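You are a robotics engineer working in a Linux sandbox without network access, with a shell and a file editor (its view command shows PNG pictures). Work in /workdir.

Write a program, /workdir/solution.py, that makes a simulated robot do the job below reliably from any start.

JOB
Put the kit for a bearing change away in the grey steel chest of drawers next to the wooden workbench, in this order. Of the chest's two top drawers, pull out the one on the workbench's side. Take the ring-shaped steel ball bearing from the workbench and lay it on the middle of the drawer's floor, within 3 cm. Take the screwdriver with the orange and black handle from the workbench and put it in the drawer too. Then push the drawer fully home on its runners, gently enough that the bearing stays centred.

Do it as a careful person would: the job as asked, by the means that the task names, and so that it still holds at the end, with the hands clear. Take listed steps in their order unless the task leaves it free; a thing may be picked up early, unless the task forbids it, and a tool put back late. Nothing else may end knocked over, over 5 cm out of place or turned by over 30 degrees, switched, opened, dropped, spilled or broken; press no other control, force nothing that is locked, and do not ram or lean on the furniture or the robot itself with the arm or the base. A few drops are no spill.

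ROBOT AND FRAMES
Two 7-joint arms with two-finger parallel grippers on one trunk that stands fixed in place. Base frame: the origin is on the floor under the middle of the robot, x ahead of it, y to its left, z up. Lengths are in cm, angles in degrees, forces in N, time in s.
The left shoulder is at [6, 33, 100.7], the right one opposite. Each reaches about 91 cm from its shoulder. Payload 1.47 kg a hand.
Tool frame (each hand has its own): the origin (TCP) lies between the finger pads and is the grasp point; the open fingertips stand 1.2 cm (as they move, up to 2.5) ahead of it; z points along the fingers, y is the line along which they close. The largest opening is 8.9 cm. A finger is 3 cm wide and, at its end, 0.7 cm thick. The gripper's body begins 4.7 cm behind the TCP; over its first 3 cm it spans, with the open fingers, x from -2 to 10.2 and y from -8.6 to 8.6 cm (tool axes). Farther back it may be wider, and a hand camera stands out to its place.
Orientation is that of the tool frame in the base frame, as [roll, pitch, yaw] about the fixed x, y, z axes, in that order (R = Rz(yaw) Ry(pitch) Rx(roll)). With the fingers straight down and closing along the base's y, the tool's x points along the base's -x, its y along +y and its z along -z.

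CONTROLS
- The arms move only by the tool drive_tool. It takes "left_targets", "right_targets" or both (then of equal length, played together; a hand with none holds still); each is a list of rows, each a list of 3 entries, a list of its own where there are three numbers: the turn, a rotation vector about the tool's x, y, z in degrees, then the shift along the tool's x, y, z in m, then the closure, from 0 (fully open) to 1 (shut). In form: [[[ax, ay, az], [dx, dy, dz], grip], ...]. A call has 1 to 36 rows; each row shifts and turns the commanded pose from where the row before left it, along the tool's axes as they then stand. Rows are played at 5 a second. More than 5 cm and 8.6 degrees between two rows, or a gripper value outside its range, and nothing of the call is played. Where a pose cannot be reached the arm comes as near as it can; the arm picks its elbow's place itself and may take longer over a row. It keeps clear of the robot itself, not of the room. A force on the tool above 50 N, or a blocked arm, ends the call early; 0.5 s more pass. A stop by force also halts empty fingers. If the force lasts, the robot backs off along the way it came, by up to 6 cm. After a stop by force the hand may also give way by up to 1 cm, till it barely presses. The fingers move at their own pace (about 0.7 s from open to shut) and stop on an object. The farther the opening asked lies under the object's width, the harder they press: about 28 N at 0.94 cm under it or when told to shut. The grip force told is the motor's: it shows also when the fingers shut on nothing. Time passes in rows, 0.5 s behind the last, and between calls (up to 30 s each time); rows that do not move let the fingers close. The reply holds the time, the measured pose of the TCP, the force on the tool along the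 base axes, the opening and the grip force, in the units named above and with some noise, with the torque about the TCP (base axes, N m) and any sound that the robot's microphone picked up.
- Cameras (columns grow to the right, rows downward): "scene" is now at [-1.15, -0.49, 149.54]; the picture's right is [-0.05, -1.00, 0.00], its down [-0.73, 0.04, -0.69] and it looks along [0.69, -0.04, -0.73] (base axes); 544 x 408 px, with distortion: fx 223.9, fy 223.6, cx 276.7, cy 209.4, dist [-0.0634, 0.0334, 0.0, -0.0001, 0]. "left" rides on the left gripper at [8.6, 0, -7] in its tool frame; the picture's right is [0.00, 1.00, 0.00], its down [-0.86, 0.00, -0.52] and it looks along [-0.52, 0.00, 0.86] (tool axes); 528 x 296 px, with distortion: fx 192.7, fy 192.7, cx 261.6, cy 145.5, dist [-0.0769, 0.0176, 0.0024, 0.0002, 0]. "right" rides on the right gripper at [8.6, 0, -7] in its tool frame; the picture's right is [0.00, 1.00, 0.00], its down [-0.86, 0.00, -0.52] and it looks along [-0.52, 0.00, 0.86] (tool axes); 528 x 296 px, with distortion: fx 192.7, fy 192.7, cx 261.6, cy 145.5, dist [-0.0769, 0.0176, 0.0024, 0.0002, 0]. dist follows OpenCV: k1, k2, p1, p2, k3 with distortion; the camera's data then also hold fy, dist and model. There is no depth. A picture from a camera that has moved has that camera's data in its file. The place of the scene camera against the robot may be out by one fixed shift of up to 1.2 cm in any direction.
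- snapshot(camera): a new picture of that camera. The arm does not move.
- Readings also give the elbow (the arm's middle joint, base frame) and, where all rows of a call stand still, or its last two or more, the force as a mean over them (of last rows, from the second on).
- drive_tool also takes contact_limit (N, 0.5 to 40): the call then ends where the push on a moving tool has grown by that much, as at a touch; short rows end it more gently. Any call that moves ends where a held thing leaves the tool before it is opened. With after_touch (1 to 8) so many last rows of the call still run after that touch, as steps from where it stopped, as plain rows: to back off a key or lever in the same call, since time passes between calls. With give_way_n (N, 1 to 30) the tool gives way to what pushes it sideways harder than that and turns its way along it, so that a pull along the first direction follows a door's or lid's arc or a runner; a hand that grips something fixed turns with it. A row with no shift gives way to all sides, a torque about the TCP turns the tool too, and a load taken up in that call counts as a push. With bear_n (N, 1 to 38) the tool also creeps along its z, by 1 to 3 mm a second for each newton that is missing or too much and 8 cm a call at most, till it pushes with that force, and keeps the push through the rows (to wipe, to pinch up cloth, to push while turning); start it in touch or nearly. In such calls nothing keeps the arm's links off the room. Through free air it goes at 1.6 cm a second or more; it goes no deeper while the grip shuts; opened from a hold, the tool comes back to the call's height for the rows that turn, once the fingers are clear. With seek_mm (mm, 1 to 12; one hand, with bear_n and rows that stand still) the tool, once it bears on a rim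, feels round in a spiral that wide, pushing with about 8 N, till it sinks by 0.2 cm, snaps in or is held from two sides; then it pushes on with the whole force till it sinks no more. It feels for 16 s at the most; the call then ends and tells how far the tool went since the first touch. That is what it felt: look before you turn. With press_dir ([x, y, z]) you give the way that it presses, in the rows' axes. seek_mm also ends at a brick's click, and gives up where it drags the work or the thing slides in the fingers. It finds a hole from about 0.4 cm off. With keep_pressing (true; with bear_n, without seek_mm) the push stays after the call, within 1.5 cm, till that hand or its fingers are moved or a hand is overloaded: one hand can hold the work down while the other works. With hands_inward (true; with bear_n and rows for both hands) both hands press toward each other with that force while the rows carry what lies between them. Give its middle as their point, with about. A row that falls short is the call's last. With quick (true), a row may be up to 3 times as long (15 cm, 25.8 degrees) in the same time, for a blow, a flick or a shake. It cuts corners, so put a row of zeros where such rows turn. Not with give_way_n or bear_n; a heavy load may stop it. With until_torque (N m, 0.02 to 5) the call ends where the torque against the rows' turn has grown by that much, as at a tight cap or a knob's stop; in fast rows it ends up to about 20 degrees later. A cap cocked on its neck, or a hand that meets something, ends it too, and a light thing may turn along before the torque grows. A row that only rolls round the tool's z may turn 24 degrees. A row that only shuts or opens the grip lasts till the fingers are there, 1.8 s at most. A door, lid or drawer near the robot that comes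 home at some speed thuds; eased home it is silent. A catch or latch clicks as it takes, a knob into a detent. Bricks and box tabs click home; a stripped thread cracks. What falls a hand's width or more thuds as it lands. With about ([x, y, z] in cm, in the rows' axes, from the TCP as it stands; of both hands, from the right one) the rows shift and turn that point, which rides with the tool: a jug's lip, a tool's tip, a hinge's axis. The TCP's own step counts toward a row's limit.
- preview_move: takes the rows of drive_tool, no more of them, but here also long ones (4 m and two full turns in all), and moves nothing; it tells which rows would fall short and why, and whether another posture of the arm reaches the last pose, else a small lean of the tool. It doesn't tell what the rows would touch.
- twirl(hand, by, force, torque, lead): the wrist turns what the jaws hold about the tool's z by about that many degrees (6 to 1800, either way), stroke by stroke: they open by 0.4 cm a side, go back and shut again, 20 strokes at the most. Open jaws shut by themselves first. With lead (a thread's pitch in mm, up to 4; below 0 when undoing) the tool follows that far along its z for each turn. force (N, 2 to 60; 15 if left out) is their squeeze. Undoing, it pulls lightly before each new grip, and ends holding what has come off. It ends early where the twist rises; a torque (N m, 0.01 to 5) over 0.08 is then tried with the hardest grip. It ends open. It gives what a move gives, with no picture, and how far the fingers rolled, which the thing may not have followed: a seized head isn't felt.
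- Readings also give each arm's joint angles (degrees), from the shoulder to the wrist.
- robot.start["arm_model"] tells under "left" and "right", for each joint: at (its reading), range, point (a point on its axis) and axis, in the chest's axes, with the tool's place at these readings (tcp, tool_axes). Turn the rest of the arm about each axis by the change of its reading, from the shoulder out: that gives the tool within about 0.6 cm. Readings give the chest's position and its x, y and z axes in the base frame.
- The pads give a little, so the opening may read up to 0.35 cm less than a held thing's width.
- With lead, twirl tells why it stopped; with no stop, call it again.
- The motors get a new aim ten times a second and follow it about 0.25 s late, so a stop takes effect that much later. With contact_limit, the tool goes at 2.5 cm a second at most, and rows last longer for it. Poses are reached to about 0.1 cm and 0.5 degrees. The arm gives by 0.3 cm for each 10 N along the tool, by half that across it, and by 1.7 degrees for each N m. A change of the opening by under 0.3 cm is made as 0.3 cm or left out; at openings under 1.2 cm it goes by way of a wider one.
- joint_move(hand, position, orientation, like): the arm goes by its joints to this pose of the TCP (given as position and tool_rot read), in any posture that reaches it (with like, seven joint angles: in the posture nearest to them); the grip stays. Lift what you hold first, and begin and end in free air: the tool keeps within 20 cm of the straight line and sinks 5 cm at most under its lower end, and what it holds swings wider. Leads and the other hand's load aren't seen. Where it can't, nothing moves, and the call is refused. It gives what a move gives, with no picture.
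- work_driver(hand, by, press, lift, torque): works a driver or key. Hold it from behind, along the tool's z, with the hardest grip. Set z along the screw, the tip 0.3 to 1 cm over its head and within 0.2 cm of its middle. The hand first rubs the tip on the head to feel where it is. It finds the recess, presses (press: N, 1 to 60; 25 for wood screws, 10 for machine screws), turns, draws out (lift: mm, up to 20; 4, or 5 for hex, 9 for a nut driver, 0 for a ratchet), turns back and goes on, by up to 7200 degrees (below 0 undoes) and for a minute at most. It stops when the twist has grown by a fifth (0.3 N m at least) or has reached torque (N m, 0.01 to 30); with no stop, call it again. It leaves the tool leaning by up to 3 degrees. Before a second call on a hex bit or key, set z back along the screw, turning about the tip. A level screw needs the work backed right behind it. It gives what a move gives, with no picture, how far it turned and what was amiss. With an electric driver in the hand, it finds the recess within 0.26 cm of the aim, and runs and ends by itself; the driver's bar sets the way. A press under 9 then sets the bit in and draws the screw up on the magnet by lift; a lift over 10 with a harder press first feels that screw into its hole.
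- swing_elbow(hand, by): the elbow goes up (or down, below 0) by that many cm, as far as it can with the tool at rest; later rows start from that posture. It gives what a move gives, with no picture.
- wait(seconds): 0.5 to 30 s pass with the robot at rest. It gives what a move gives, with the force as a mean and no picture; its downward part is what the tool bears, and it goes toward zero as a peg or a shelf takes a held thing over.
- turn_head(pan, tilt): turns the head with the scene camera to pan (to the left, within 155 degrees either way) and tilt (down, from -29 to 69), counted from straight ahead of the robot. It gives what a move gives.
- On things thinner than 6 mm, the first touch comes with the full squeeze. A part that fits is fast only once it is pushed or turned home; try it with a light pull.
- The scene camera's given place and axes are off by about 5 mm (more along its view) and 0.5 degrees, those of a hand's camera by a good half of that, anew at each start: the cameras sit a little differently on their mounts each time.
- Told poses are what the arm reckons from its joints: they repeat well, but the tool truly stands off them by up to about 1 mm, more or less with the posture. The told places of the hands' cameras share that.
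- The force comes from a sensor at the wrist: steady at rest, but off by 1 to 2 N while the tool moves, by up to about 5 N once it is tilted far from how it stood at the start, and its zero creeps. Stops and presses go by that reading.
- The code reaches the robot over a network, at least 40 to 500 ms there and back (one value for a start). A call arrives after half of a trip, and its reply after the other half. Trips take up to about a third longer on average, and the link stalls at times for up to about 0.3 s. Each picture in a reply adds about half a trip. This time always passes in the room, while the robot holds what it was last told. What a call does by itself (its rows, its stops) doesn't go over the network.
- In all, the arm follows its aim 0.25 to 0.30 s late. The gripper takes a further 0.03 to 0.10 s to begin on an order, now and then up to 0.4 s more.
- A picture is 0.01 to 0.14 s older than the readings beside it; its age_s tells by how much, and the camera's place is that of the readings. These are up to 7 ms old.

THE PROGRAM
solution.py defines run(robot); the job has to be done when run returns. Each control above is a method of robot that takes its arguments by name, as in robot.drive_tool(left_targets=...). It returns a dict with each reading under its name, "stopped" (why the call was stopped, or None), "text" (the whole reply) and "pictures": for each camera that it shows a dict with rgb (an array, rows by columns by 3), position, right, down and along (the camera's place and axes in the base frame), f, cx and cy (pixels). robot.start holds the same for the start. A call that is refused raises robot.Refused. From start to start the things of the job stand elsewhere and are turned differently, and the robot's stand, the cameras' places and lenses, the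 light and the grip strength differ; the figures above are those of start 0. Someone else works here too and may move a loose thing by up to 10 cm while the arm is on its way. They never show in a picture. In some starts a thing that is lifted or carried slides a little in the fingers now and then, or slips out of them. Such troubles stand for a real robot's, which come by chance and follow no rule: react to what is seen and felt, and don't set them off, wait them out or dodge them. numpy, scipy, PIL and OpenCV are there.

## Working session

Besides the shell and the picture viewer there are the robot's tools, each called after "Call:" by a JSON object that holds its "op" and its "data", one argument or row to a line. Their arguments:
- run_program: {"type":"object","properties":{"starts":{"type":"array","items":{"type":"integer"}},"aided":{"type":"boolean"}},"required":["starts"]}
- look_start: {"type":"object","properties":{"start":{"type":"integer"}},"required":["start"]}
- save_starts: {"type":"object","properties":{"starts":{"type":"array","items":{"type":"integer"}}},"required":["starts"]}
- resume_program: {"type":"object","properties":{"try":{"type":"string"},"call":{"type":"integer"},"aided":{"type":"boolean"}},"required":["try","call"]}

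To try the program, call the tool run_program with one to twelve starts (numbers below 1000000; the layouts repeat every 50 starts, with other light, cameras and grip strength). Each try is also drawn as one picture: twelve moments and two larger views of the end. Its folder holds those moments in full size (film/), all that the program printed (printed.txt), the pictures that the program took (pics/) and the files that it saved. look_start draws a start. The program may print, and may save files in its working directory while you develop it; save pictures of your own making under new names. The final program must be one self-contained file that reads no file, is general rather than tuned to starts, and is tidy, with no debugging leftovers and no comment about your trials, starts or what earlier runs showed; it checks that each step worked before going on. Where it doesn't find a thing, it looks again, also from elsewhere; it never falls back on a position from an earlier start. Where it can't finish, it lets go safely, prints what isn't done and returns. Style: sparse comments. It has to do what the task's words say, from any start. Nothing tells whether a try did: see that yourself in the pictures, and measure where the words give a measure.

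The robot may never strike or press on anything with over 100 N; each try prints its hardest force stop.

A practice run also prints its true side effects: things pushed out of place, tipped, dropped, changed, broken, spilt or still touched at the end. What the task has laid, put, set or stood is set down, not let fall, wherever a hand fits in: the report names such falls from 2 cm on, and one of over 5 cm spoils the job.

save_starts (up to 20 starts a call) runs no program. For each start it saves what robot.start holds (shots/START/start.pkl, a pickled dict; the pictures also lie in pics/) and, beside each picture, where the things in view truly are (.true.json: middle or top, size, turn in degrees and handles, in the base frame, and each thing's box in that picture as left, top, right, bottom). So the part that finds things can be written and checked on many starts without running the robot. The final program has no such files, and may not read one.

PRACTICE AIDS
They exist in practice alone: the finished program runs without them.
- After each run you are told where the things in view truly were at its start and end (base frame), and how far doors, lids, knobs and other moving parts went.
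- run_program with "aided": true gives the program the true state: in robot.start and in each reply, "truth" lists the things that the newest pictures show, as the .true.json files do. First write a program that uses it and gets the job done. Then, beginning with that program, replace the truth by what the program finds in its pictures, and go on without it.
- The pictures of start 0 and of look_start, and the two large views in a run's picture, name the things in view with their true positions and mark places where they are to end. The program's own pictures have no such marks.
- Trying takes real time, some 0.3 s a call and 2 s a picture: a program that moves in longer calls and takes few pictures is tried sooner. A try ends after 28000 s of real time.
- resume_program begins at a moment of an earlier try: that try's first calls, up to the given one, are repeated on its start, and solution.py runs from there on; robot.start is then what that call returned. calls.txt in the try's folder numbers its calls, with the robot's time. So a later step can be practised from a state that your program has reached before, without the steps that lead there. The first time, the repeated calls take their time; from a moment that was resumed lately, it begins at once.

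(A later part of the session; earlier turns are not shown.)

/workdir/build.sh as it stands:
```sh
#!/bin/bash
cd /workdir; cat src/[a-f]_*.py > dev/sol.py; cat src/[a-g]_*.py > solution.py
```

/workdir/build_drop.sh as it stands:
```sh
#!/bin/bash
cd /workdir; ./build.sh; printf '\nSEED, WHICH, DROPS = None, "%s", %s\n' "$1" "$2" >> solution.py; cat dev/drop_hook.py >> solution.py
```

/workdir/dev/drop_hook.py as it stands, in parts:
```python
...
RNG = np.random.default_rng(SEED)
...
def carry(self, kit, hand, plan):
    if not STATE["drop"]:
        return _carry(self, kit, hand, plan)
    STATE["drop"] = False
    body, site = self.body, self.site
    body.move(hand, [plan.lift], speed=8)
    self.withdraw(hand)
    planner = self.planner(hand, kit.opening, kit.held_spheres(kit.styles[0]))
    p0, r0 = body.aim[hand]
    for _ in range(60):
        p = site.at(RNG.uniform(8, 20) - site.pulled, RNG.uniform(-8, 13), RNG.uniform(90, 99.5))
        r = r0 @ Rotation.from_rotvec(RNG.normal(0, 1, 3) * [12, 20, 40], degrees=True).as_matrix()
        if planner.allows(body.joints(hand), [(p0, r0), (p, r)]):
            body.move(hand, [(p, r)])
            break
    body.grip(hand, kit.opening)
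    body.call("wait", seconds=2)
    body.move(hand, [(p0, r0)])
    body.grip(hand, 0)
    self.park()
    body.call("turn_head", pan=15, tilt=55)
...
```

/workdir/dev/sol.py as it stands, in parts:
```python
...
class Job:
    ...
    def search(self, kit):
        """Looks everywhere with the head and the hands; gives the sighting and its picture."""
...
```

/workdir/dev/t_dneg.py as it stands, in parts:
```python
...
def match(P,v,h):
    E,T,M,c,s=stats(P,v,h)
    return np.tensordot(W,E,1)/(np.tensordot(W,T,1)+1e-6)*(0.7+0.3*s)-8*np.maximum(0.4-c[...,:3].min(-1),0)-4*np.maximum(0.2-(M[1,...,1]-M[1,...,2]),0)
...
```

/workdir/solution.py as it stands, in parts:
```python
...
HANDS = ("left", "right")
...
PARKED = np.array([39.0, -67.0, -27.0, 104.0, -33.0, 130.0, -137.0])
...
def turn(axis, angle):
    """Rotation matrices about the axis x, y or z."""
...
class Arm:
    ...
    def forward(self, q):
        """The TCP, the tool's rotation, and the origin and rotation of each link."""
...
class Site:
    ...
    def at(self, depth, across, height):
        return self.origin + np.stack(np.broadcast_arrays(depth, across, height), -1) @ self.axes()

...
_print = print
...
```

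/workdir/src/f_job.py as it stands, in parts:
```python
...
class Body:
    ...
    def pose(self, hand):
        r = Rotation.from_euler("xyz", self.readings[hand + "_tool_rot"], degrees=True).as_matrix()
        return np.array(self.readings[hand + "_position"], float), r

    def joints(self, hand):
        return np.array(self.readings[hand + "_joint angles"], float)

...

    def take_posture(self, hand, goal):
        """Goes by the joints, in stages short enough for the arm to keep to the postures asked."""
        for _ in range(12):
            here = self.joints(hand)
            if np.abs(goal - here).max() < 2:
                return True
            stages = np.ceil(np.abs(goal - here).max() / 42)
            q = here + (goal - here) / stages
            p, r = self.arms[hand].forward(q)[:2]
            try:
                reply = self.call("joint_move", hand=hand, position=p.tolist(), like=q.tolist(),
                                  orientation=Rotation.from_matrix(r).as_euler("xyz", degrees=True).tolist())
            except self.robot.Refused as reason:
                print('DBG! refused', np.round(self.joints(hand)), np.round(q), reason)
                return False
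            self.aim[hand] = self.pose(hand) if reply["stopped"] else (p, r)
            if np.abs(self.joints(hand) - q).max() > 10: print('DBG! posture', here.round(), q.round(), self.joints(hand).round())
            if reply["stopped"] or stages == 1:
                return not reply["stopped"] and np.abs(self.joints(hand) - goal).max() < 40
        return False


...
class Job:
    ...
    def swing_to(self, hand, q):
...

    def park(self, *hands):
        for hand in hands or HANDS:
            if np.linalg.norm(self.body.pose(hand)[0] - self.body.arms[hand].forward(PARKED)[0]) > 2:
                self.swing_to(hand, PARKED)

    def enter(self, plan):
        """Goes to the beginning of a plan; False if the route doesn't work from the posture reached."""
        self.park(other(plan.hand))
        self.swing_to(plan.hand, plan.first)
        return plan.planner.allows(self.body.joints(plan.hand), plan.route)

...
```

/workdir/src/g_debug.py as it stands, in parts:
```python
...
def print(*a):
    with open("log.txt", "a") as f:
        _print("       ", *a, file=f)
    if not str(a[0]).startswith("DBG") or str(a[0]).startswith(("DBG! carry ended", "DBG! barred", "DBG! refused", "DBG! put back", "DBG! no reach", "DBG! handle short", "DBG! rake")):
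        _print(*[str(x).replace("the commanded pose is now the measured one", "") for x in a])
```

View /workdir/runs/024_start28/film.png

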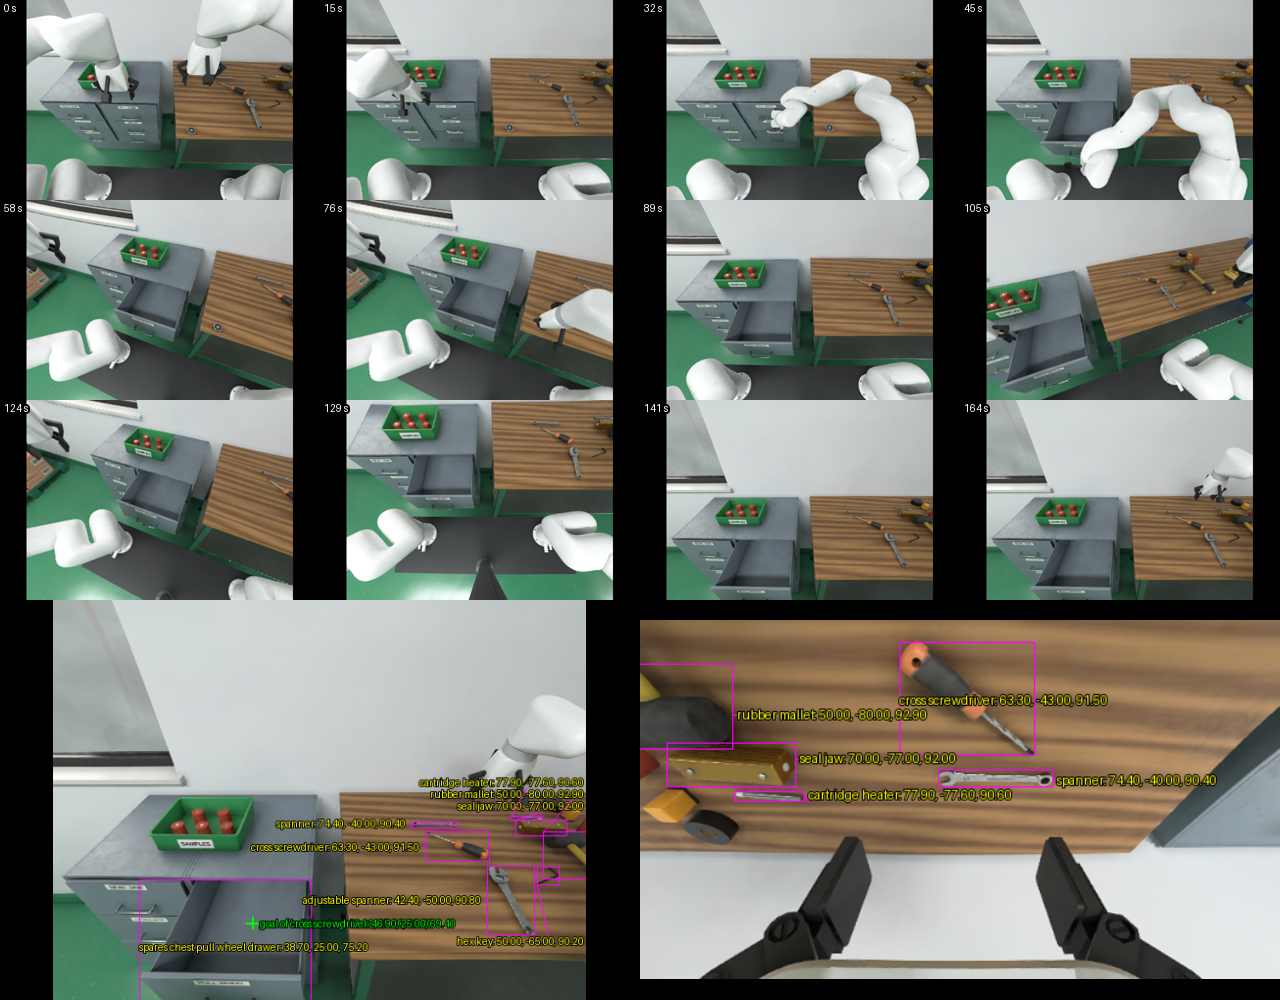

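```bash
cd /workdir && ./build.sh; sed -n 44,75p runs/024_start28/log.txt | cut -c1-260; grep -H "carry ended" runs/*/log.txt | cut -c1-200; ls runs | wc -l; ls runs/024_start31/pics | tail -32 | tr '\n' ' '
```

```text
 31 t  54.3 joint_move r at [ 31.08 -39.6  128.31] q [  35  -52  -10  110  -34  102 -102] F [ 0.1 -0.2 -0.2] w 2.92 like [  36  -52  -10  110  -34  103 -102]
 32 t  55.8 joint_move r at [ 17.49 -53.61 120.94] q [  38  -67  -27  104  -33  130 -137] F [ 0.4  0.1 -0.2] w 2.97 like [  39  -67  -27  104  -33  130 -137]
 33 t  57.1 turn_head {'pan': 20, 'tilt': 55}
 34 t  58.2 wait
 35 t   0.0 snapshot {'camera': 'scene'} TRUTH [('ball bearing', [30.4, -12.5, 90.6], 96.0, 0), (' screwdriver', [63.3, -43.0, 91.5], 51.0, 0)]
        DBG! travel 26.1 seen 25.700000000000024
        DBG! plan ball bearing right Style(lean=17, flip=0, shift=0.75, cost=0.0) -0.7 -1.3
        DBG sweep [13.0, 13.0, 13.0]
 36 t  63.0 joint_move r at [ 32.63 -36.57 113.38] q [  68  -66  -29  126  -38  108 -125] F [ 0.2 -0.2 -0.3] w 2.97 like [  69  -66  -29  126  -38  109 -124]
 37 t  64.5 joint_move r at [ 27.83 -14.54 102.95] q [  96  -64  -30  149  -42   85 -113] F [ 0.2 -0.5 -0.2] w 2.92 like [  99  -66  -31  148  -44   87 -111]
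 38 t  66.2 drive_tool r at [ 27.84 -14.56 102.95] q [  96  -64  -30  149  -42   85 -113] F [ 0.1 -0.5 -0.2] w 6.83
 39 t  67.4 drive_tool r at [ 27.81 -14.57 102.71] q [  96  -64  -30  149  -42   85 -113] F [ 0.1 -0.3 -0.3] w 6.83
 40 t   0.0 snapshot {'camera': 'right'} TRUTH [('ball bearing', [30.4, -12.5, 90.6], 96.0, 0), (' screwdriver', [63.3, -43.0, 91.5], 51.0, 0)]
        DBG! look ball bearing 1 Sighting(place=array([ 30.26, -12.68,  90.  ]), yaw=0.0, score=0.9669547033309936, upright=False)
 41 t  69.3 drive_tool r at [ 29.4  -12.87  96.19] q [  96  -60  -40  156  -50   74 -110] F [ 0.4 -0.3 -0.1] w 6.83
 42 t   0.0 snapshot {'camera': 'right'} TRUTH [('ball bearing', [30.4, -12.5, 90.6], 96.0, 0), (' screwdriver', [63.3, -43.0, 91.5], 51.0, 0)]
        DBG! look ball bearing 2 Sighting(place=array([ 30.13, -12.74,  90.  ]), yaw=0.0, score=0.8331050825119019, upright=False)
 43 t  70.4 drive_tool r at [ 29.28 -12.92  96.19] q [  96  -60  -40  156  -50   74 -110] F [ 0.4 -0.3 -0.3] w 6.83
 44 t  72.4 drive_tool r at [ 30.28 -12.67  92.68] q [  96  -58  -46  158  -56   68 -109] F [ 0.1 -0.2 -0.2] w 6.83
        DBG! carry -0.5 [23.4  -0.05 72.1 ]
 45 t  74.2 drive_tool r at [ 30.28 -12.65  92.72] q [  96  -58  -46  158  -56   67 -109] F [ 0.1 -0.1 -0.1] w 4.13
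        DBG! grip 4.13 [ 0.1 -0.1 -0.1]
 46 t  75.8 drive_tool r at [ 28.27 -13.17  99.51] q [  97  -62  -34  152  -46   79 -111] F [ 0.  -0.1 -1.3] w 4.13
 47 t  79.1 drive_tool r at [35.59 10.6  99.57] q [ 132    5  -74  115   -9   52 -131] F [ 0.5 -0.3 -0.3] w 0.0 STOP stopped in row 13 (right hand): the held thing left the tool; the commanded pose is now the measured one || heard: thud | stopped in row 13 (ri
        DBG! carry ended stopped in row 13 (right hand): the held thing left the tool; the commanded pose is now the measured one [35.59 10.6  99.57] 0.0
 48 t  80.0 drive_tool r at [ 35.6   10.54 102.98] q [ 134    1  -74  110  -14   58 -129] F [ 0.4 -0.4 -0.5] w 0.0
        DBG sweep [12.0, 12.0, 12.0]
 49 t  81.6 joint_move r at [ 43.34 -10.19 108.32] q [  99  -20  -56  108  -18   82 -133] F [ 0.2 -0.2 -0.3] w 0.0 like [ 102  -22  -58  108  -20   82 -132]
 50 t  83.8 joint_move r at [ 38.76 -34.73 116.72] q [  68  -43  -41  106  -25  105 -136] F [ 0.3 -0.1 -0.4] w 0.0 like [  69  -44  -42  106  -26  106 -135]
 51 t  86.6 joint_move r at [ 17.59 -53.59 120.93] q [   8  -53  -28  107  -22  117 -161] F [ 0.4 -0.3 -0.4] w 0.0 like [  39  -67  -27  104  -33  130 -137]
        DBG! posture [  68.  -43.  -41.  106.  -25.  105. -136.] [  39.  -67.  -27.  104.  -33.  130. -137.] [   8.  -53.  -28.  107.  -22.  117. -161.]
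 52 t  87.9 turn_head {'pan': 0, 'tilt': 50}
runs/013_start1/log.txt:        DBG! carry ended stopped in row 12 (right hand): the held thing left the tool; the commanded pose is now the measured one [46.96 24.53 79.02] 0.0
runs/013_start1/log.txt:        DBG! carry ended stopped in row 5 (right hand): the held thing left the tool; the commanded pose is now the measured one [ 54.33 -29.01  99.53] 1.03
runs/013_start1/log.txt:        DBG! carry ended stopped in row 1 (left hand): the held thing left the tool; the commanded pose is now the measured one [ 52.99 -14.23  99.54] 0.0
runs/013_start12/log.txt:        DBG! carry ended stopped in row 9 (right hand): the held thing left the tool; the commanded pose is now the measured one [40.31 23.23 85.28] 0.0
runs/013_start12/log.txt:        DBG! carry ended stopped in row 4 (left hand): the held thing left the tool; the commanded pose is now the measured one [41.33 17.34 94.19] 0.0
runs/013_start12/log.txt:        DBG! carry ended stopped in row 36 (left hand): the held thing left the tool; the commanded pose is now the measured one [39.96 16.06 99.43] 0.0
runs/013_start12/log.txt:        DBG! carry ended stopped in row 5 (left hand): the held thing left the tool; the commanded pose is now the measured one [36.71 19.42 78.23] 0.0
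runs/013_start12/log.txt:        DBG! carry ended stopped in row 12 (left hand): the held thing left the tool; the commanded pose is now the measured one [40.22 17.43 99.48] 1.85
runs/013_start12/log.txt:        DBG! carry ended stopped in row 5 (right hand): the held thing left the tool; the commanded pose is now the measured one [39.15 16.78 78.85] 0.0
runs/013_start22/log.txt:        DBG! carry ended stopped in row 25 (right hand): the held thing left the tool; the commanded pose is now the measured one [49.75 14.72 99.41] 0.0
runs/013_start22/log.txt:        DBG! carry ended stopped in row 5 (left hand): the held thing left the tool; the commanded pose is now the measured one [52.5  17.56 90.63] 0.0
runs/013_start22/log.txt:        DBG! carry ended stopped in row 6 (left hand): the held thing left the tool; the commanded pose is now the measured one [52.42 18.08 80.9 ] 0.0
runs/016_start3/log.txt:        DBG! carry ended stopped in row 5 (right hand): the held thing left the tool; the commanded pose is now the measured one [ 57.99 -23.22  99.56] 0.0
runs/017_start33/log.txt:        DBG! carry ended stopped in row 6 (right hand): the held thing left the tool; the commanded pose is now the measured one [ 57.86 -22.79  99.44] 0.0
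runs/017_start5/log.txt:        DBG! carry ended stopped in row 7 (right hand): the held thing left the tool; the commanded pose is now the measured one [ 48.61 -17.59  99.48] 0.0
runs/018_start33/log.txt:        DBG! carry ended stopped in row 3 (left hand): the held thing left the tool; the commanded pose is now the measured one [50.27 25.19 75.76] 0.0
runs/019_start104/log.txt:        DBG! carry ended stopped in row 5 (right hand): the held thing left the tool; the commanded pose is now the measured one [ 65.31 -27.34  99.24] 0.0
runs/019_start104/log.txt:        DBG! carry ended stopped in row 5 (right hand): the held thing left the tool; the commanded pose is now the measured one [ 65.4  -27.66  98.09] 0.0
runs/019_start104/log.txt:        DBG! carry ended stopped in row 5 (right hand): the held thing left the tool; the commanded pose is now the measured one [ 63.4  -28.13  99.56] 0.0
runs/019_start108/log.txt:        DBG! carry ended stopped in row 17 (right hand): the held thing left the tool; the commanded pose is now the measured one [38.65 21.58 99.46] 0.0
runs/020_start121/log.txt:        DBG! carry ended stopped in row 4 (right hand): the held thing left the tool; the commanded pose is now the measured one [45.56 22.17 93.77] 0.0
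runs/021_start9/log.txt:        DBG! carry ended stopped in row 5 (right hand): the held thing left the tool; the commanded pose is now the measured one [ 49.32 -16.81  99.45] 0.0
runs/021_start9/log.txt:        DBG! carry ended stopped in row 5 (left hand): the held thing left the tool; the commanded pose is now the measured one [36.93 36.16 77.31] 0.0
runs/021_start9/log.txt:        DBG! carry ended stopped in row 9 (left hand): the held thing left the tool; the commanded pose is now the measured one [46.27 24.18 75.76] 0.0
runs/022_start21/log.txt:        DBG! carry ended stopped in row 14 (right hand): the held thing left the tool; the commanded pose is now the measured one [46.63 25.03 76.01] 0.0
runs/022_start21/log.txt:        DBG! carry ended stopped in row 1 (left hand): the held thing left the tool; the commanded pose is now the measured one [46.32 25.38 75.25] 0.0
runs/024_start28/log.txt:        DBG! carry ended stopped in row 13 (right hand): the held thing left the tool; the commanded pose is now the measured one [35.59 10.6  99.57] 0.0
59
285_scene.json 285_scene.png 288_left.json 288_left.png 291_left.json 291_left.png 294_left.json 294_left.png 298_left.json 298_left.png 301_left.json 301_left.png 305_left.json 305_left.png 310_scene.json 310_scene.png 313_scene.json 313_scene.png 316_scene.json 316_scene.png 319_scene.json 319_scene.png 322_scene.json 322_scene.png 325_right.json 325_right.png 330_right.json 330_right.png 335_right.json 335_right.png 340_right.json 340_right.png 
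```

```bash
cd /workdir && ./build_drop.sh "ball bearing" 4 && tail -1 solution.py
```

```text
Job.carry, Job.stow = carry, stow
```

Call:
{"op": "run_program", "data": {
  "starts": [32,34,35],
  "aided": true
}}

```text
start 32: the program ran to its end; ended at 539 s after 295 calls; force stops 0; side effects: none; picture: runs/025_start32/film.png
truly, at the start (base frame, cm): spares chest pull wheel drawer middle [64.9, 25.0, 75.2], slid to 0.0 (shut 0.0, open 33.7); ball bearing middle [59.6, -14.4, 90.6], turned 41.0 degrees; cross screwdriver middle [48.3, -36.9, 91.5], turned 145.0 degrees
truly, at the end (base frame, cm): spares chest pull wheel drawer middle [64.9, 25.0, 75.2], slid to 0.0 (shut 0.0, open 33.7); ball bearing middle [72.9, 24.7, 70.0], turned -103.0 degrees; cross screwdriver middle [64.4, 16.8, 70.9], turned -1.0 degrees; adjustable spanner middle [46.6, -50.0, 90.8], turned -5.0 degrees
truly, parts that move: spares chest pull wheel drawer slides from 0 (shut) to 337 (open) mm: 0 at the start, 0 to 262.4 on the way, 0 at the end; spares chest relay drawer slides from 0 (shut) to 337 (open) mm: 0 at the start, 0 to 0 on the way, 0 at the end; spares chest coding foil reel drawer slides from 0 (shut) to 337 (open) mm: 0 at the start, 0 to 0 on the way, 0 at the end; spares chest seal jaw drawer slides from 0 (shut) to 337 (open) mm: 0 at the start, 0 to 0 on the way, 0 at the end; spares chest cartridge heater drawer slides from 0 (shut) to 337 (open) mm: 0 at the start, 0 to 0 on the way, 0 at the end
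DROP from [15. 13. 91.] to [15.4 13.1 70. ] {'yaw': -9.0, 'tilt': 0}
DROP from [11. -7. 92.] to [10.  -7.2 70. ] {'yaw': 33.0, 'tilt': 0}
DROP from [20. -5. 99.] to [25.9  2.2 70. ] {'yaw': 86.0, 'tilt': 180}
DROP from [14. -8. 93.] to [ 18.  -12.1  70. ] {'yaw': -26.0, 'tilt': 0}
Done: the bearing and the screwdriver are in the drawer, and it is shut.

start 34: the program ran to its end; ended at 663 s after 399 calls; force stops 0; side effects: none; picture: runs/025_start34/film.png
truly, at the start (base frame, cm): spares chest pull wheel drawer middle [64.9, 20.0, 75.2], slid to 0.0 (shut 0.0, open 33.7); ball bearing middle [36.7, -26.8, 90.6], turned 123.0 degrees; cross screwdriver middle [71.0, -23.2, 91.5], turned 12.0 degrees
truly, at the end (base frame, cm): spares chest pull wheel drawer middle [64.9, 20.0, 75.2], slid to -0.0 (shut 0.0, open 33.7); ball bearing middle [73.0, 19.7, 70.0], turned -159.0 degrees; cross screwdriver middle [64.3, 11.9, 70.9], turned -1.0 degrees
truly, parts that move: spares chest pull wheel drawer slides from 0 (shut) to 337 (open) mm: 0 at the start, 0 to 263.9 on the way, -0 at the end; spares chest relay drawer slides from 0 (shut) to 337 (open) mm: 0 at the start, 0 to 0 on the way, 0 at the end; spares chest coding foil reel drawer slides from 0 (shut) to 337 (open) mm: 0 at the start, 0 to 0 on the way, 0 at the end; spares chest seal jaw drawer slides from 0 (shut) to 337 (open) mm: 0 at the start, 0 to 0 on the way, 0 at the end
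DBG! carry ended stopped in row 9 (right hand): the held thing left the tool;  [ 36.55 -17.49  99.5 ] 3.04
DROP from [15.  1. 94.] to [18.8  2.  70. ] {'yaw': 115.0, 'tilt': 0}
DROP from [ 9.  5. 91.] to [20.3  1.3 70. ] {'yaw': 107.0, 'tilt': 0}
DBG! carry ended stopped in row 1 (left hand): the held thing left the tool;  [43.19 18.06 75.55] 0.0
DROP from [12. -8. 91.] to [ 7.8 -6.5 70. ] {'yaw': 50.0, 'tilt': 0}
DROP from [15. -7. 98.] to [13.6 -4.7 70. ] {'yaw': -85.0, 'tilt': 0}
DBG! barred right (33, 10, 1) -1.9634629286046281
DBG! barred right (33, 20, 1) -2.533216633485604
DBG! barred right (33, 30, 1) -3.0786589535994513
DBG! barred right (40, 10, 1) -3.2262789643657435
DBG! barred right (33, 10, -1) -3.5439436219910565
DBG! barred right (40, 10, -1) -3.181848238629335
Done: the bearing and the screwdriver are in the drawer, and it is shut.

start 35: the program ran to its end; ended at 527 s after 314 calls; force stops 0; side effects: ball bearing was dropped, not set down; picture: runs/025_start35/film.png
truly, at the start (base frame, cm): spares chest pull wheel drawer middle [64.9, 25.0, 75.2], slid to 0.0 (shut 0.0, open 33.7); ball bearing middle [34.5, -9.4, 90.6], turned -122.0 degrees; cross screwdriver middle [55.5, -34.4, 91.5], turned 151.0 degrees
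truly, at the end (base frame, cm): spares chest pull wheel drawer middle [64.9, 25.0, 75.2], slid to 0.0 (shut 0.0, open 33.7); ball bearing middle [72.8, 24.8, 70.0], turned -169.0 degrees; cross screwdriver middle [64.0, 17.1, 70.9], turned 1.0 degrees; adjustable spanner middle [41.8, -50.0, 90.8], turned -5.0 degrees
truly, parts that move: spares chest pull wheel drawer slides from 0 (shut) to 337 (open) mm: 0 at the start, 0 to 261.2 on the way, 0 at the end; spares chest relay drawer slides from 0 (shut) to 337 (open) mm: 0 at the start, 0 to 0 on the way, 0 at the end; spares chest coding foil reel drawer slides from 0 (shut) to 337 (open) mm: 0 at the start, 0 to 0 on the way, 0 at the end; spares chest seal jaw drawer slides from 0 (shut) to 337 (open) mm: 0 at the start, 0 to 0 on the way, 0 at the end; spares chest cartridge heater drawer slides from 0 (shut) to 337 (open) mm: 0 at the start, 0 to 0 on the way, 0 at the end
DROP from [13. -4. 99.] to [10.1 -6.  70. ] {'yaw': -58.0, 'tilt': 180}
DROP from [14. -7. 96.] to [13.2 -2.2 70. ] {'yaw': 125.0, 'tilt': 0}
DBG! barred
DROP from [ 9. 10. 94.] to [ 8.6 10.7 70. ] {'yaw': 73.0, 'tilt': 0}
DROP from [10. -6. 97.] to [ 22.  -14.1  70. ] {'yaw': -140.0, 'tilt': 0}
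Done: the bearing and the screwdriver are in the drawer, and it is shut.
```

```bash
cd /workdir && ./build.sh; n=$(grep -n "DBG! check" runs/025_start34/log.txt | tail -1 | cut -d: -f1); tail -n +$n runs/025_start34/log.txt | cut -c1-330; grep -n "DBG! bar \|DBG! travel\|DBG! front" runs/025_start34/log.txt; grep -c "DBG! barred [lr]" runs/0{19,2}*/log.txt | grep -v ":0"
```

```text
        DBG! check [Sighting(place=array([46.76, 19.7 , 69.4 ]), yaw=0.0, score=0.5021034479141235, upright=False), Sighting(place=array([32.44, 11.99, 69.4 ]), yaw=0.09926133208549004, score=0.6806723349250942, upright=False)] [46.74 19.93 69.4 ]
        DBG sweep [15.2, 15.2, 15.2]
347 t 583.4 joint_move l at [ 30.23  35.51 116.76] q [  40  -51  -20  121  -20  104 -142] F [-0.1  0.1  0.3] w 8.89 like [  40  -51  -19  121  -20  104 -142]
348 t 584.9 joint_move l at [ 17.51  53.65 120.99] q [   8  -53  -28  107  -21  117 -162] F [-0.2  0.   0.3] w 8.89 like [  39  -67  -27  104  -33  130 -137]
        DBG! posture [  40.  -51.  -20.  121.  -20.  104. -142.] [  39.  -67.  -27.  104.  -33.  130. -137.] [   8.  -53.  -28.  107.  -21.  117. -162.]
        DBG sweep [7.7, 7.7, 7.7]
349 t 586.6 joint_move r at [ 35.02 -40.86 121.28] q [  57  -49  -30  106  -33  110 -103] F [-0.3  0.  -0.1] w 5.85 like [  59  -50  -30  106  -34  111 -102]
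350 t 588.9 joint_move r at [ 43.35 -20.78 117.78] q [ 74 -31 -32 109 -32  90 -68] F [-0.2  0.3 -0.4] w 5.85 like [ 78 -32 -33 109 -34  91 -67]
351 t 590.5 joint_move r at [ 39.92   1.06 111.26] q [ 92 -14 -32 111 -33  71 -33] F [-0.2  0.3  0. ] w 5.85 like [ 96 -15 -36 111 -35  72 -32]
352 t 592.9 joint_move r at [ 25.39  18.35 103.  ] q [111   1 -32 113 -37  53   5] F [ 0.   0.  -0.2] w 5.85 like [119   2 -40 113 -37  53   5]
353 t 594.4 drive_tool r at [ 25.39  18.36 103.01] q [111   1 -32 113 -37  53   5] F [-0.1  0.  -0.2] w 2.91
        DBG preview right hand would fall short: row 1, 2, 3 (row 1: the arm would meet the other arm; short by 1.8 cm and 0.0 degrees; another posture of the arm reaches the last pose)
        DBG! barred right (33, 10, 1) -1.9634629286046281
        DBG sweep [4.3, 0.8, -0.4]
354 t 596.4 joint_move r at [ 25.53  17.66 101.87] q [ 79   6   5 110 -49  65  10] F [ 0.  -0.2 -0.4] w 2.91 like [ 81   6   4 110 -49  65  10]
355 t 598.3 joint_move r at [ 26.38  17.5  103.16] q [ 52  11  38 107 -61  77  15] F [-0.3  0.1 -0.2] w 2.91 like [ 51  11  39 107 -61  77  16]
356 t 599.8 joint_move r at [23.8  17.24 92.95] q [ 23  28  72 114 -71  77  20] F [-0.1  0.1  0. ] w 2.91 like [ 22  31  74 114 -73  79  21]
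357 t 602.1 joint_move r at [ 25.45  16.96 103.02] q [-10  48 109 121 -83  78  26] F [-0.3  0.1 -0.2] w 2.91 like [ -8  51 110 121 -85  81  26]
358 t 603.4 drive_tool r at [ 25.45  16.96 103.01] q [-10  48 109 121 -83  78  26] F [-0.2  0.2 -0.2] w 2.91
        DBG preview right hand would fall short: row 2 (row 2: the arm would meet the other arm; short by 13.1 cm and 0.0 degrees; another posture of the arm reaches the last pose)
        DBG! barred right (33, 20, 1) -2.533216633485604
        DBG sweep [10.0, 10.0, 1.5]
359 t 605.1 joint_move r at [ 25.67  15.58 102.95] q [-31  38 115 132 -82  53  26] F [-0.1  0.2 -0.1] w 2.91 like [-31  38 115 131 -82  54  26]
        DBG! barred right (33, 30, 1) -3.0786589535994513
        DBG sweep [8.1, 8.1, 2.9]
360 t 606.7 joint_move r at [25.28 16.93 96.13] q [ -6  21  90 123 -66  56  21] F [-0.1  0.   0. ] w 2.91 like [ -6  20  90 123 -66  55  21]
361 t 608.1 joint_move r at [ 24.74  18.41 103.03] q [ 19   3  64 114 -50  57  14] F [-0.4  0.3 -0.1] w 2.91 like [ 19   3  65 115 -50  57  15]
362 t 609.4 drive_tool r at [ 24.76  18.4  102.94] q [ 19   3  64 114 -50  57  15] F [-0.2  0.3 -0.3] w 2.91
        DBG preview right hand would fall short: row 1, 2, 3 (row 1: the arm would meet the other arm; short by 4.1 cm and 0.0 degrees; another posture of the arm reaches the last pose)
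        DBG! barred right (40, 10, 1) -3.2262789643657435
        DBG sweep [4.9, 5.2, 6.0]
363 t 611.2 joint_move r at [ 23.73  18.42 100.19] q [ 16  11  71 114 -55  63 -20] F [-0.3  0.2  0.1] w 2.91 like [ 16  12  72 113 -56  64 -19]
364 t 612.8 joint_move r at [22.94 18.46 98.95] q [ 13  20  80 113 -62  70 -53] F [-0.1  0.3 -0.1] w 2.91 like [ 14  20  79 113 -61  70 -53]
365 t 614.3 joint_move r at [22.76 18.62 99.21] q [ 11  27  85 112 -66  75 -88] F [-0.2  0.1 -0.1] w 2.91 like [ 10  29  87 112 -68  77 -87]
366 t 615.8 joint_move r at [ 23.31  18.71 100.47] q [   8   34   92  111  -71   80 -123] F [-0.3  0.1 -0.1] w 2.91 like [   8   37   94  110  -73   83 -122]
367 t 617.3 joint_move r at [ 25.26  18.4  102.94] q [   4   44  100  109  -77   88 -156] F [ 0.   0.3 -0.2] w 2.91 like [   5   46  102  109  -79   90 -155]
368 t 618.6 drive_tool r at [ 25.26  18.39 102.94] q [   4   44  100  109  -77   88 -156] F [-0.4  0.1 -0.4] w 2.91
        DBG preview right hand would fall short: row 2, 3 (row 2: the arm would meet the other arm; short by 13.0 cm and 0.0 degrees; another posture of the arm reaches the last pose)
        DBG! barred right (33, 10, -1) -3.5439436219910565
        DBG sweep [10.1, 6.2, 6.6]
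369 t 619.9 joint_move r at [ 24.76  18.38 102.95] q [   5   37   98  112  -78   86 -154] F [-0.5  0.7 -0.2] w 2.91 like [   5   38   98  112  -79   87 -153]
370 t 621.2 drive_tool r at [ 24.81  18.37 102.94] q [   5   37   98  112  -78   86 -154] F [ 0.   0.3 -0.2] w 2.91
        DBG preview right hand would fall short: row 1, 2, 3, 4 (row 1: the arm would meet the other arm; short by 2.4 cm and 0.0 degrees; another posture of the arm reaches the last pose)
        DBG! barred right (40, 10, -1) -3.181848238629335
        DBG sweep [10.0, 10.0, -2.6]
371 t 622.9 joint_move r at [ 25.66  15.57 103.02] q [ -19   56  114  131  -92   72 -153] F [ 0.1  0.1 -0.3] w 2.91 like [ -18   59  114  131  -94   74 -153]
372 t 624.2 drive_tool r at [ 25.62  15.61 102.96] q [ -19   56  114  131  -92   72 -153] F [-0.3  0.2 -0.2] w 2.91
373 t 625.9 drive_tool r at [17.62 15.53 91.79] q [  -7   52  102  140 -103   70 -132] F [-0.1  0.4 -0.1] w 2.91
374 t 628.1 drive_tool r at [17.65 15.56 78.85] q [   7   56   77  140 -123   68 -117] F [-0.3  0.1 -0.1] w 2.91
375 t 630.6 drive_tool r at [19.7  17.83 75.56] q [  12   60   70  134 -128   66 -117] F [-0.4  0.1 -0.1] w 2.91
376 t 632.0 drive_tool r at [19.74 17.87 75.67] q [  11   60   70  134 -128   66 -118] F [ 0.3 -0.1  2.6] w 0.99
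        DBG! bar right (33, 30, -1) -3.3 short 0.02 error 0.02 [49.93 19.95  0.  ] 26.37
377 t 634.3 drive_tool r at [27.44 17.85 75.7 ] q [   3   60   68  130 -131   56 -125] F [-3.2  0.7 -0.1] w 0.99
        DBG slide -23.37 18.67 [-3.2 -0.7 -0.1] 0.99
378 t 636.5 drive_tool r at [35.35 17.83 75.69] q [  -2   62   65  123 -132   48 -133] F [-2.7 -2.4  0.5] w 0.99
        DBG slide -23.37 10.76 [-2.7  2.4  0.5] 0.99
379 t 638.8 drive_tool r at [43.15 17.82 75.68] q [  -3   64   61  112 -130   39 -142] F [-2.8 -2.8  2.3] w 0.99
        DBG slide -23.37 2.96 [-2.8  2.8  2.3] 0.99
380 t 643.9 drive_tool r at [46.1  17.82 75.7 ] q [  -3   65   60  108 -127   36 -146] F [-6.  -5.6  2.2] w 0.99
        DBG slide -3.46 0.01 [-6.   5.6  2.2] 0.99
        DBG push 6.3 0.01
381 t 645.3 drive_tool r at [46.11 17.82 75.7 ] q [  -3   65   60  108 -127   36 -147] F [-12.4 -11.4   4.3] w 0.99
        DBG slide -0.5 -0.0 [-12.5  11.3   4.3] 0.99
        DBG push 12.8 -0.0
382 t 646.8 drive_tool r at [46.12 17.82 75.7 ] q [  -3   65   60  108 -126   35 -147] F [-17.2 -14.3   5.7] w 0.99
        DBG slide -0.5 -0.01 [-17.3  14.2   5.7] 0.99
        DBG push 17.6 -0.01
383 t 648.2 drive_tool r at [46.16 17.87 75.65] q [  -3   65   60  107 -126   34 -147] F [-22.5 -17.1   6. ] w 0.99
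        DBG slide -0.5 -0.05 [-22.6  16.9   6. ] 0.99
        DBG push 22.9 -0.05
384 t 649.3 drive_tool r at [46.15 17.87 75.64] q [  -4   66   60  108 -127   35 -147] F [ 0.1  0.6 -2.4] w 0.99
385 t 650.7 drive_tool r at [45.96 17.92 75.78] q [  -4   66   60  108 -127   36 -147] F [-2.3  1.5  0.4] w 2.91
386 t 654.0 drive_tool r at [ 38.9   15.57 103.01] q [ -30   39   99  121  -80   42 -170] F [-0.3  0.4 -0.1] w 2.91
        DBG sweep [9.3, 5.1, 8.2]
387 t 656.5 joint_move r at [ 52.45  -7.51 104.85] q [  -6    4   56  116  -64   71 -159] F [-0.4  0.3 -0.3] w 2.91 like [  -7    3   57  115  -64   71 -159]
388 t 659.0 joint_move r at [ 37.83 -33.24 129.01] q [  16  -32   15  110  -49  101 -148] F [-0.4  0.4 -0.3] w 2.91 like [  16  -32   15  110  -49  101 -148]
389 t 660.7 joint_move r at [ 17.52 -53.53 120.94] q [  39  -67  -27  104  -33  130 -137] F [-0.4  0.3  0.1] w 2.91 like [  39  -67  -27  104  -33  130 -137]
390 t 662.0 turn_head {'pan': 20, 'tilt': 55}
391 t 663.1 wait
392 t   0.0 snapshot {'camera': 'scene'} TRUTH [('ball bearing', [73.0, 19.7, 70.0], -159.0, 0), (' screwdriver', [64.3, 11.9, 70.9], -1.0, 0)]
        DBG! travel -0.05 seen 2.6645352591003757e-15
        Done: the bearing and the screwdriver are in the drawer, and it is shut.
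14:        DBG! front [49.81 19.95  0.  ] 0.4301520655996637
28:        DBG! bar right (33, 10, 1) -2.2 short 0.07 error 0.12 [49.93 19.95  0.  ] 0.0
48:        DBG! travel 26.39 seen 25.200000000000024
537:        DBG! bar right (33, 30, -1) -3.3 short 0.02 error 0.02 [49.93 19.95  0.  ] 26.37
566:        DBG! travel -0.05 seen 2.6645352591003757e-15
runs/019_start108/log.txt:1
runs/019_start109/log.txt:1
runs/019_start113/log.txt:1
runs/020_start114/log.txt:1
runs/020_start115/log.txt:3
runs/023_start25/log.txt:1
runs/025_start34/log.txt:6
```

```bash
cd /workdir && python3 - <<'E'
import glob,re,numpy as np
from collections import Counter
C=Counter(); bad=[]
for f in sorted(glob.glob('runs/019*/log.txt')+glob.glob('runs/02*/log.txt')):
    last={}
    for l in open(f):
        m=re.match(r'\s*\d+ t.* (drive_tool|joint_move) ([lr]) at .* q \[([^\]]*)\]',l)
        if not m: continue
        q=np.array(m[3].split(),int); k=re.search(r'like \[([^\]]*)\]',l)
        if k:
            like=np.array(k[1].split(),int); d=np.abs(q-like).max()
            P=np.abs(like-[39,-67,-27,104,-33,130,-137]).max()<2
            C[P,d>12]+=1
            if d>12: bad.append((f[5:17],m[2],P,last.get(m[2]),like,q))
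        last[m[2]]=q
print(C)
for b in bad[:60]: print(*b)
E
grep -h "DBG preview" runs/019*/log.txt runs/02*/log.txt | sed 's/.*(row [0-9]*: //' | cut -d';' -f1 | sort | uniq -c
```

```text
Counter({(np.False_, np.False_): 1648, (np.True_, np.False_): 199, (np.True_, np.True_): 116, (np.False_, np.True_): 5})
019_start104 l True None [  39  -67  -27  104  -33  130 -137] [   8  -53  -28  107  -21  117 -161]
019_start104 r True [ 45 -39 -38 102 -15 107 -98] [  39  -67  -27  104  -33  130 -137] [   8  -53  -28  107  -22  117 -161]
019_start106 l True None [  39  -67  -27  104  -33  130 -137] [   7  -53  -28  107  -21  116 -162]
019_start106 r True [  39  -39  -13  105  -16  108 -139] [  39  -67  -27  104  -33  130 -137] [   8  -53  -28  107  -21  117 -161]
019_start108 l True None [  39  -67  -27  104  -33  130 -137] [   8  -53  -28  107  -21  117 -161]
019_start108 r True [  54  -32  -30   92  -20  113 -128] [  39  -67  -27  104  -33  130 -137] [   8  -53  -28  107  -21  116 -161]
019_start108 r False [ 98   2 -21 116 -40  40   7] [ 71  -1   3 121 -41  31   8] [ 96  -1 -22 121 -42  32   8]
019_start109 l True None [  39  -67  -27  104  -33  130 -137] [   8  -53  -28  107  -21  117 -161]
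019_start109 r True [  45  -42  -20  103  -18  112 -140] [  39  -67  -27  104  -33  130 -137] [   8  -53  -28  107  -22  117 -161]
019_start109 r False [116   3 -40 115 -38  39   5] [ 79   0  -6 121 -40  31   6] [114   0 -41 121 -41  31   7]
019_start111 l True None [  39  -67  -27  104  -33  130 -137] [   8  -53  -28  107  -21  116 -162]
019_start113 l True None [  39  -67  -27  104  -33  130 -137] [   8  -53  -28  107  -22  117 -161]
020_start114 l True None [  39  -67  -27  104  -33  130 -137] [   8  -53  -28  107  -21  117 -162]
020_start114 r True [  44  -41  -19  107  -18  108 -139] [  39  -67  -27  104  -33  130 -137] [   8  -53  -28  107  -21  117 -161]
020_start114 r False [115   3 -39 116 -39  39   6] [ 76  -1  -3 121 -40  30   6] [ 90  -1 -17 121 -40  31   6]
020_start115 l True None [  39  -67  -27  104  -33  130 -137] [   8  -53  -28  107  -22  117 -161]
020_start116 l True None [  39  -67  -27  104  -33  130 -137] [   8  -53  -28  107  -21  116 -161]
020_start116 r True [  39  -39  -14  102  -17  110 -140] [  39  -67  -27  104  -33  130 -137] [   7  -53  -28  107  -22  117 -162]
020_start117 l True [  24  -53  -11  124  -19   94 -144] [  39  -67  -27  104  -33  130 -137] [   8  -54  -28  107  -21  116 -161]
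020_start118 l True None [  39  -67  -27  104  -33  130 -137] [   8  -53  -28  107  -22  117 -161]
020_start119 r True [  40  -39  -36  110  -20  101 -126] [  39  -67  -27  104  -33  130 -137] [   8  -53  -28  107  -21  117 -161]
020_start119 r True [  43  -42  -32  112  -22  102 -119] [  39  -67  -27  104  -33  130 -137] [   8  -53  -28  107  -21  116 -161]
020_start119 r True [  42  -42  -32  112  -22  101 -119] [  39  -67  -27  104  -33  130 -137] [   7  -53  -28  107  -21  117 -161]
020_start120 l True None [  39  -67  -27  104  -33  130 -137] [   8  -53  -28  107  -22  117 -161]
020_start120 r True None [  39  -67  -27  104  -33  130 -137] [   8  -53  -28  107  -21  117 -161]
020_start120 r False [ 96   8 -22 101 -26  63 -35] [124   1 -45 114 -37  53   5] [ 99   0 -20 114 -37  53   6]
020_start121 l True None [  39  -67  -27  104  -33  130 -137] [   8  -53  -28  107  -21  117 -161]
020_start121 l True [  59  -50  -36  116  -28  104 -136] [  39  -67  -27  104  -33  130 -137] [   8  -53  -28  107  -21  117 -161]
020_start123 l True None [  39  -67  -27  104  -33  130 -137] [   8  -53  -28  107  -21  117 -161]
020_start123 r True [  34  -34  -11   97  -16  110 -142] [  39  -67  -27  104  -33  130 -137] [   8  -53  -28  107  -22  117 -161]
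021_start21/ l True None [  39  -67  -27  104  -33  130 -137] [   8  -53  -28  107  -22  117 -161]
021_start21/ r True [  41  -40  -16  102  -17  111 -139] [  39  -67  -27  104  -33  130 -137] [   8  -53  -28  107  -21  117 -161]
021_start4/l l True None [  39  -67  -27  104  -33  130 -137] [   8  -53  -28  107  -22  117 -161]
021_start4/l r True [  43  -41  -18  106  -18  108 -140] [  39  -67  -27  104  -33  130 -137] [   8  -53  -28  107  -21  117 -161]
021_start4/l l True [  26  -51  -10  123  -19   94 -140] [  39  -67  -27  104  -33  130 -137] [   8  -53  -28  107  -22  117 -161]
021_start4/l l True [  59  -51  -36  116  -28  104 -136] [  39  -67  -27  104  -33  130 -137] [   8  -53  -28  107  -22  117 -161]
021_start9/l r True [  38  -38  -12  103  -16  108 -139] [  39  -67  -27  104  -33  130 -137] [   8  -53  -28  107  -21  117 -161]
021_start9/l r True [  66  -37  -48  107  -24   99 -120] [  39  -67  -27  104  -33  130 -137] [   8  -53  -28  107  -21  117 -161]
021_start9/l l True [ 30 -44 -12 116 -28 107 -98] [  39  -67  -27  104  -33  130 -137] [   8  -53  -28  107  -21  116 -161]
021_start9/l l True [  69  -31  -54  112  -20  109 -127] [  39  -67  -27  104  -33  130 -137] [   8  -53  -28  107  -21  117 -161]
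021_start9/l l True [   4  -37   12  112  -36  118 -133] [  39  -67  -27  104  -33  130 -137] [  12  -55  -29  107  -23  118 -158]
021_start9/l l True [  45  -47  -26  117  -22  102 -143] [  39  -67  -27  104  -33  130 -137] [   8  -53  -28  107  -21  116 -161]
021_start9/l l True [   4  -38   12  112  -35  118 -133] [  39  -67  -27  104  -33  130 -137] [  12  -55  -28  107  -23  118 -158]
021_start9/l l True [  45  -47  -25  117  -22  102 -142] [  39  -67  -27  104  -33  130 -137] [   8  -53  -28  107  -21  117 -161]
021_start9/l l True [  22  -46   -5  118  -22  100 -116] [  39  -67  -27  104  -33  130 -137] [   8  -53  -28  107  -21  117 -161]
021_start9/l l True [  45  -47  -25  117  -22  102 -142] [  39  -67  -27  104  -33  130 -137] [   8  -53  -28  107  -21  117 -161]
021_start9/l l True [  22  -46   -5  117  -22  100 -116] [  39  -67  -27  104  -33  130 -137] [   8  -53  -28  107  -22  116 -161]
021_start9/l l True [  45  -47  -25  117  -22  102 -142] [  39  -67  -27  104  -33  130 -137] [   8  -53  -28  107  -21  116 -161]
021_start9/l l True [  45  -46  -25  117  -22  102 -143] [  39  -67  -27  104  -33  130 -137] [   8  -53  -28  107  -21  117 -161]
022_start16/ l True None [  39  -67  -27  104  -33  130 -137] [   8  -53  -28  107  -21  116 -162]
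022_start16/ l True [  25  -51  -10  124  -20   94 -140] [  39  -67  -27  104  -33  130 -137] [   8  -54  -28  107  -22  116 -161]
022_start16/ l True [  27  -52  -10  124  -20   95 -140] [  39  -67  -27  104  -33  130 -137] [   8  -53  -28  107  -21  116 -161]
022_start21/ l True None [  39  -67  -27  104  -33  130 -137] [   8  -53  -28  107  -22  117 -161]
022_start21/ r True [  41  -40  -16  102  -17  111 -139] [  39  -67  -27  104  -33  130 -137] [   8  -53  -28  107  -21  117 -161]
022_start21/ r True [  43  -48  -29  117  -24  103 -132] [  39  -67  -27  104  -33  130 -137] [   8  -53  -28  107  -22  117 -161]
022_start21/ l True [  41  -45  -20  106  -31  117 -109] [  39  -67  -27  104  -33  130 -137] [   8  -53  -28  107  -21  117 -161]
022_start21/ l False [  73  -12  -69  112  -18   96 -111] [103   2 -87 113 -19  89 -90] [ 91   1 -74 113 -19  89 -89]
022_start21/ l True [  60  -43  -40  106  -30  116 -110] [  39  -67  -27  104  -33  130 -137] [   8  -53  -28  107  -21  117 -161]
022_start21/ l True [  49  -43  -35  112  -23  102 -125] [  39  -67  -27  104  -33  130 -137] [   8  -53  -28  107  -21  117 -161]
022_start21/ l True [  51  -49  -32  117  -26  103 -127] [  39  -67  -27  104  -33  130 -137] [   8  -53  -28  107  -21  117 -161]
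     12 the arm would meet the other arm
      1 the arm would meet the robot's body
```

```bash
cd /workdir && python3 - <<'E'
s=open('src/f_job.py').read()
s=s.replace("def take_posture(self, hand, goal):","def take_posture(self, hand, goal, stride=42):").replace("np.abs(goal - here).max() / 42)","np.abs(goal - here).max() / stride)")
old=s[s.index("    def park(self, *hands):"):s.index("    def enter(self, plan):")]
new='''    def park(self, *hands):
        body = self.body
        for hand in hands or HANDS:
            if np.linalg.norm(body.pose(hand)[0] - body.arms[hand].forward(PARKED)[0]) > 2:
                self.swing_to(hand, PARKED)
                body.take_posture(hand, PARKED, stride=12)  # the elbow too, so that it is out of the other arm's way

'''
s=s.replace(old,new)
open('src/f_job.py','w').write(s)
E
./build.sh; cat >> solution.py <<'E'


def run(robot):
    job = Job(robot)
    job.park()
    _print({h: job.body.joints(h).round() for h in HANDS})
    for h in HANDS:
        for q in ([45, -47, -25, 117, -22, 102, -142], [66, -37, -48, 107, -24, 99, -120], [22, -46, -5, 118, -22, 100, -116]):
            job.body.take_posture(h, np.array(q, float))
            job.park()
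            _print(h, job.body.joints(h).round())
E
```

```text
(no output)
```

Call:
{"op": "run_program", "data": {
  "starts": [34],
  "aided": true
}}

```text
start 34: the program ran to its end; ended at 53 s after 38 calls; force stops 0; side effects: none; picture: runs/026_start34/film.png
truly, at the start (base frame, cm): spares chest pull wheel drawer middle [64.9, 20.0, 75.2], slid to 0.0 (shut 0.0, open 33.7); ball bearing middle [36.7, -26.8, 90.6], turned 123.0 degrees; cross screwdriver middle [71.0, -23.2, 91.5], turned 12.0 degrees
truly, at the end (base frame, cm): spares chest pull wheel drawer middle [64.9, 20.0, 75.2], slid to 0.0 (shut 0.0, open 33.7); ball bearing middle [36.7, -26.8, 90.6], turned 123.0 degrees; cross screwdriver middle [71.0, -23.2, 91.5], turned 12.0 degrees
truly, parts that move: spares chest pull wheel drawer slides from 0 (shut) to 337 (open) mm: 0 at the start, 0 to 0 on the way, 0 at the end
{'left': array([  39.,  -67.,  -27.,  104.,  -33.,  130., -137.]), 'right': array([  39.,  -67.,  -27.,  104.,  -33.,  130., -137.])}
left [  39.  -67.  -27.  104.  -33.  130. -137.]
left [  39.  -67.  -27.  104.  -33.  130. -137.]
left [  39.  -67.  -27.  104.  -33.  130. -137.]
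right [  39.  -67.  -27.  104.  -33.  130. -137.]
right [  39.  -67.  -27.  104.  -33.  130. -138.]
right [  39.  -67.  -27.  104.  -33.  130. -137.]
```

```bash
cd /workdir && ./build_drop.sh "ball bearing" 3 && python3 - <<'E'
s=open('solution.py').read()
s=s.replace("""    for _ in range(60):
        p = site.at(RNG.uniform(8, 20) - site.pulled, RNG.uniform(-8, 13), RNG.uniform(90, 99.5))
        r = r0 @ Rotation.from_rotvec(RNG.normal(0, 1, 3) * [12, 20, 40], degrees=True).as_matrix()
""","""    d, a = SPOTS.pop(0)
    for k in range(200):
        p = site.at(d - site.pulled, a, 87 + k / 25)
        r = turn("z", RNG.normal(0, 10 + k / 2)) @ r0
""")
s+="\nSPOTS = [(4.4, 14.9), (4.4, -14.9), (23, 14.9)]\n"
open('solution.py','w').write(s)
E
```

```text
(no output)
```

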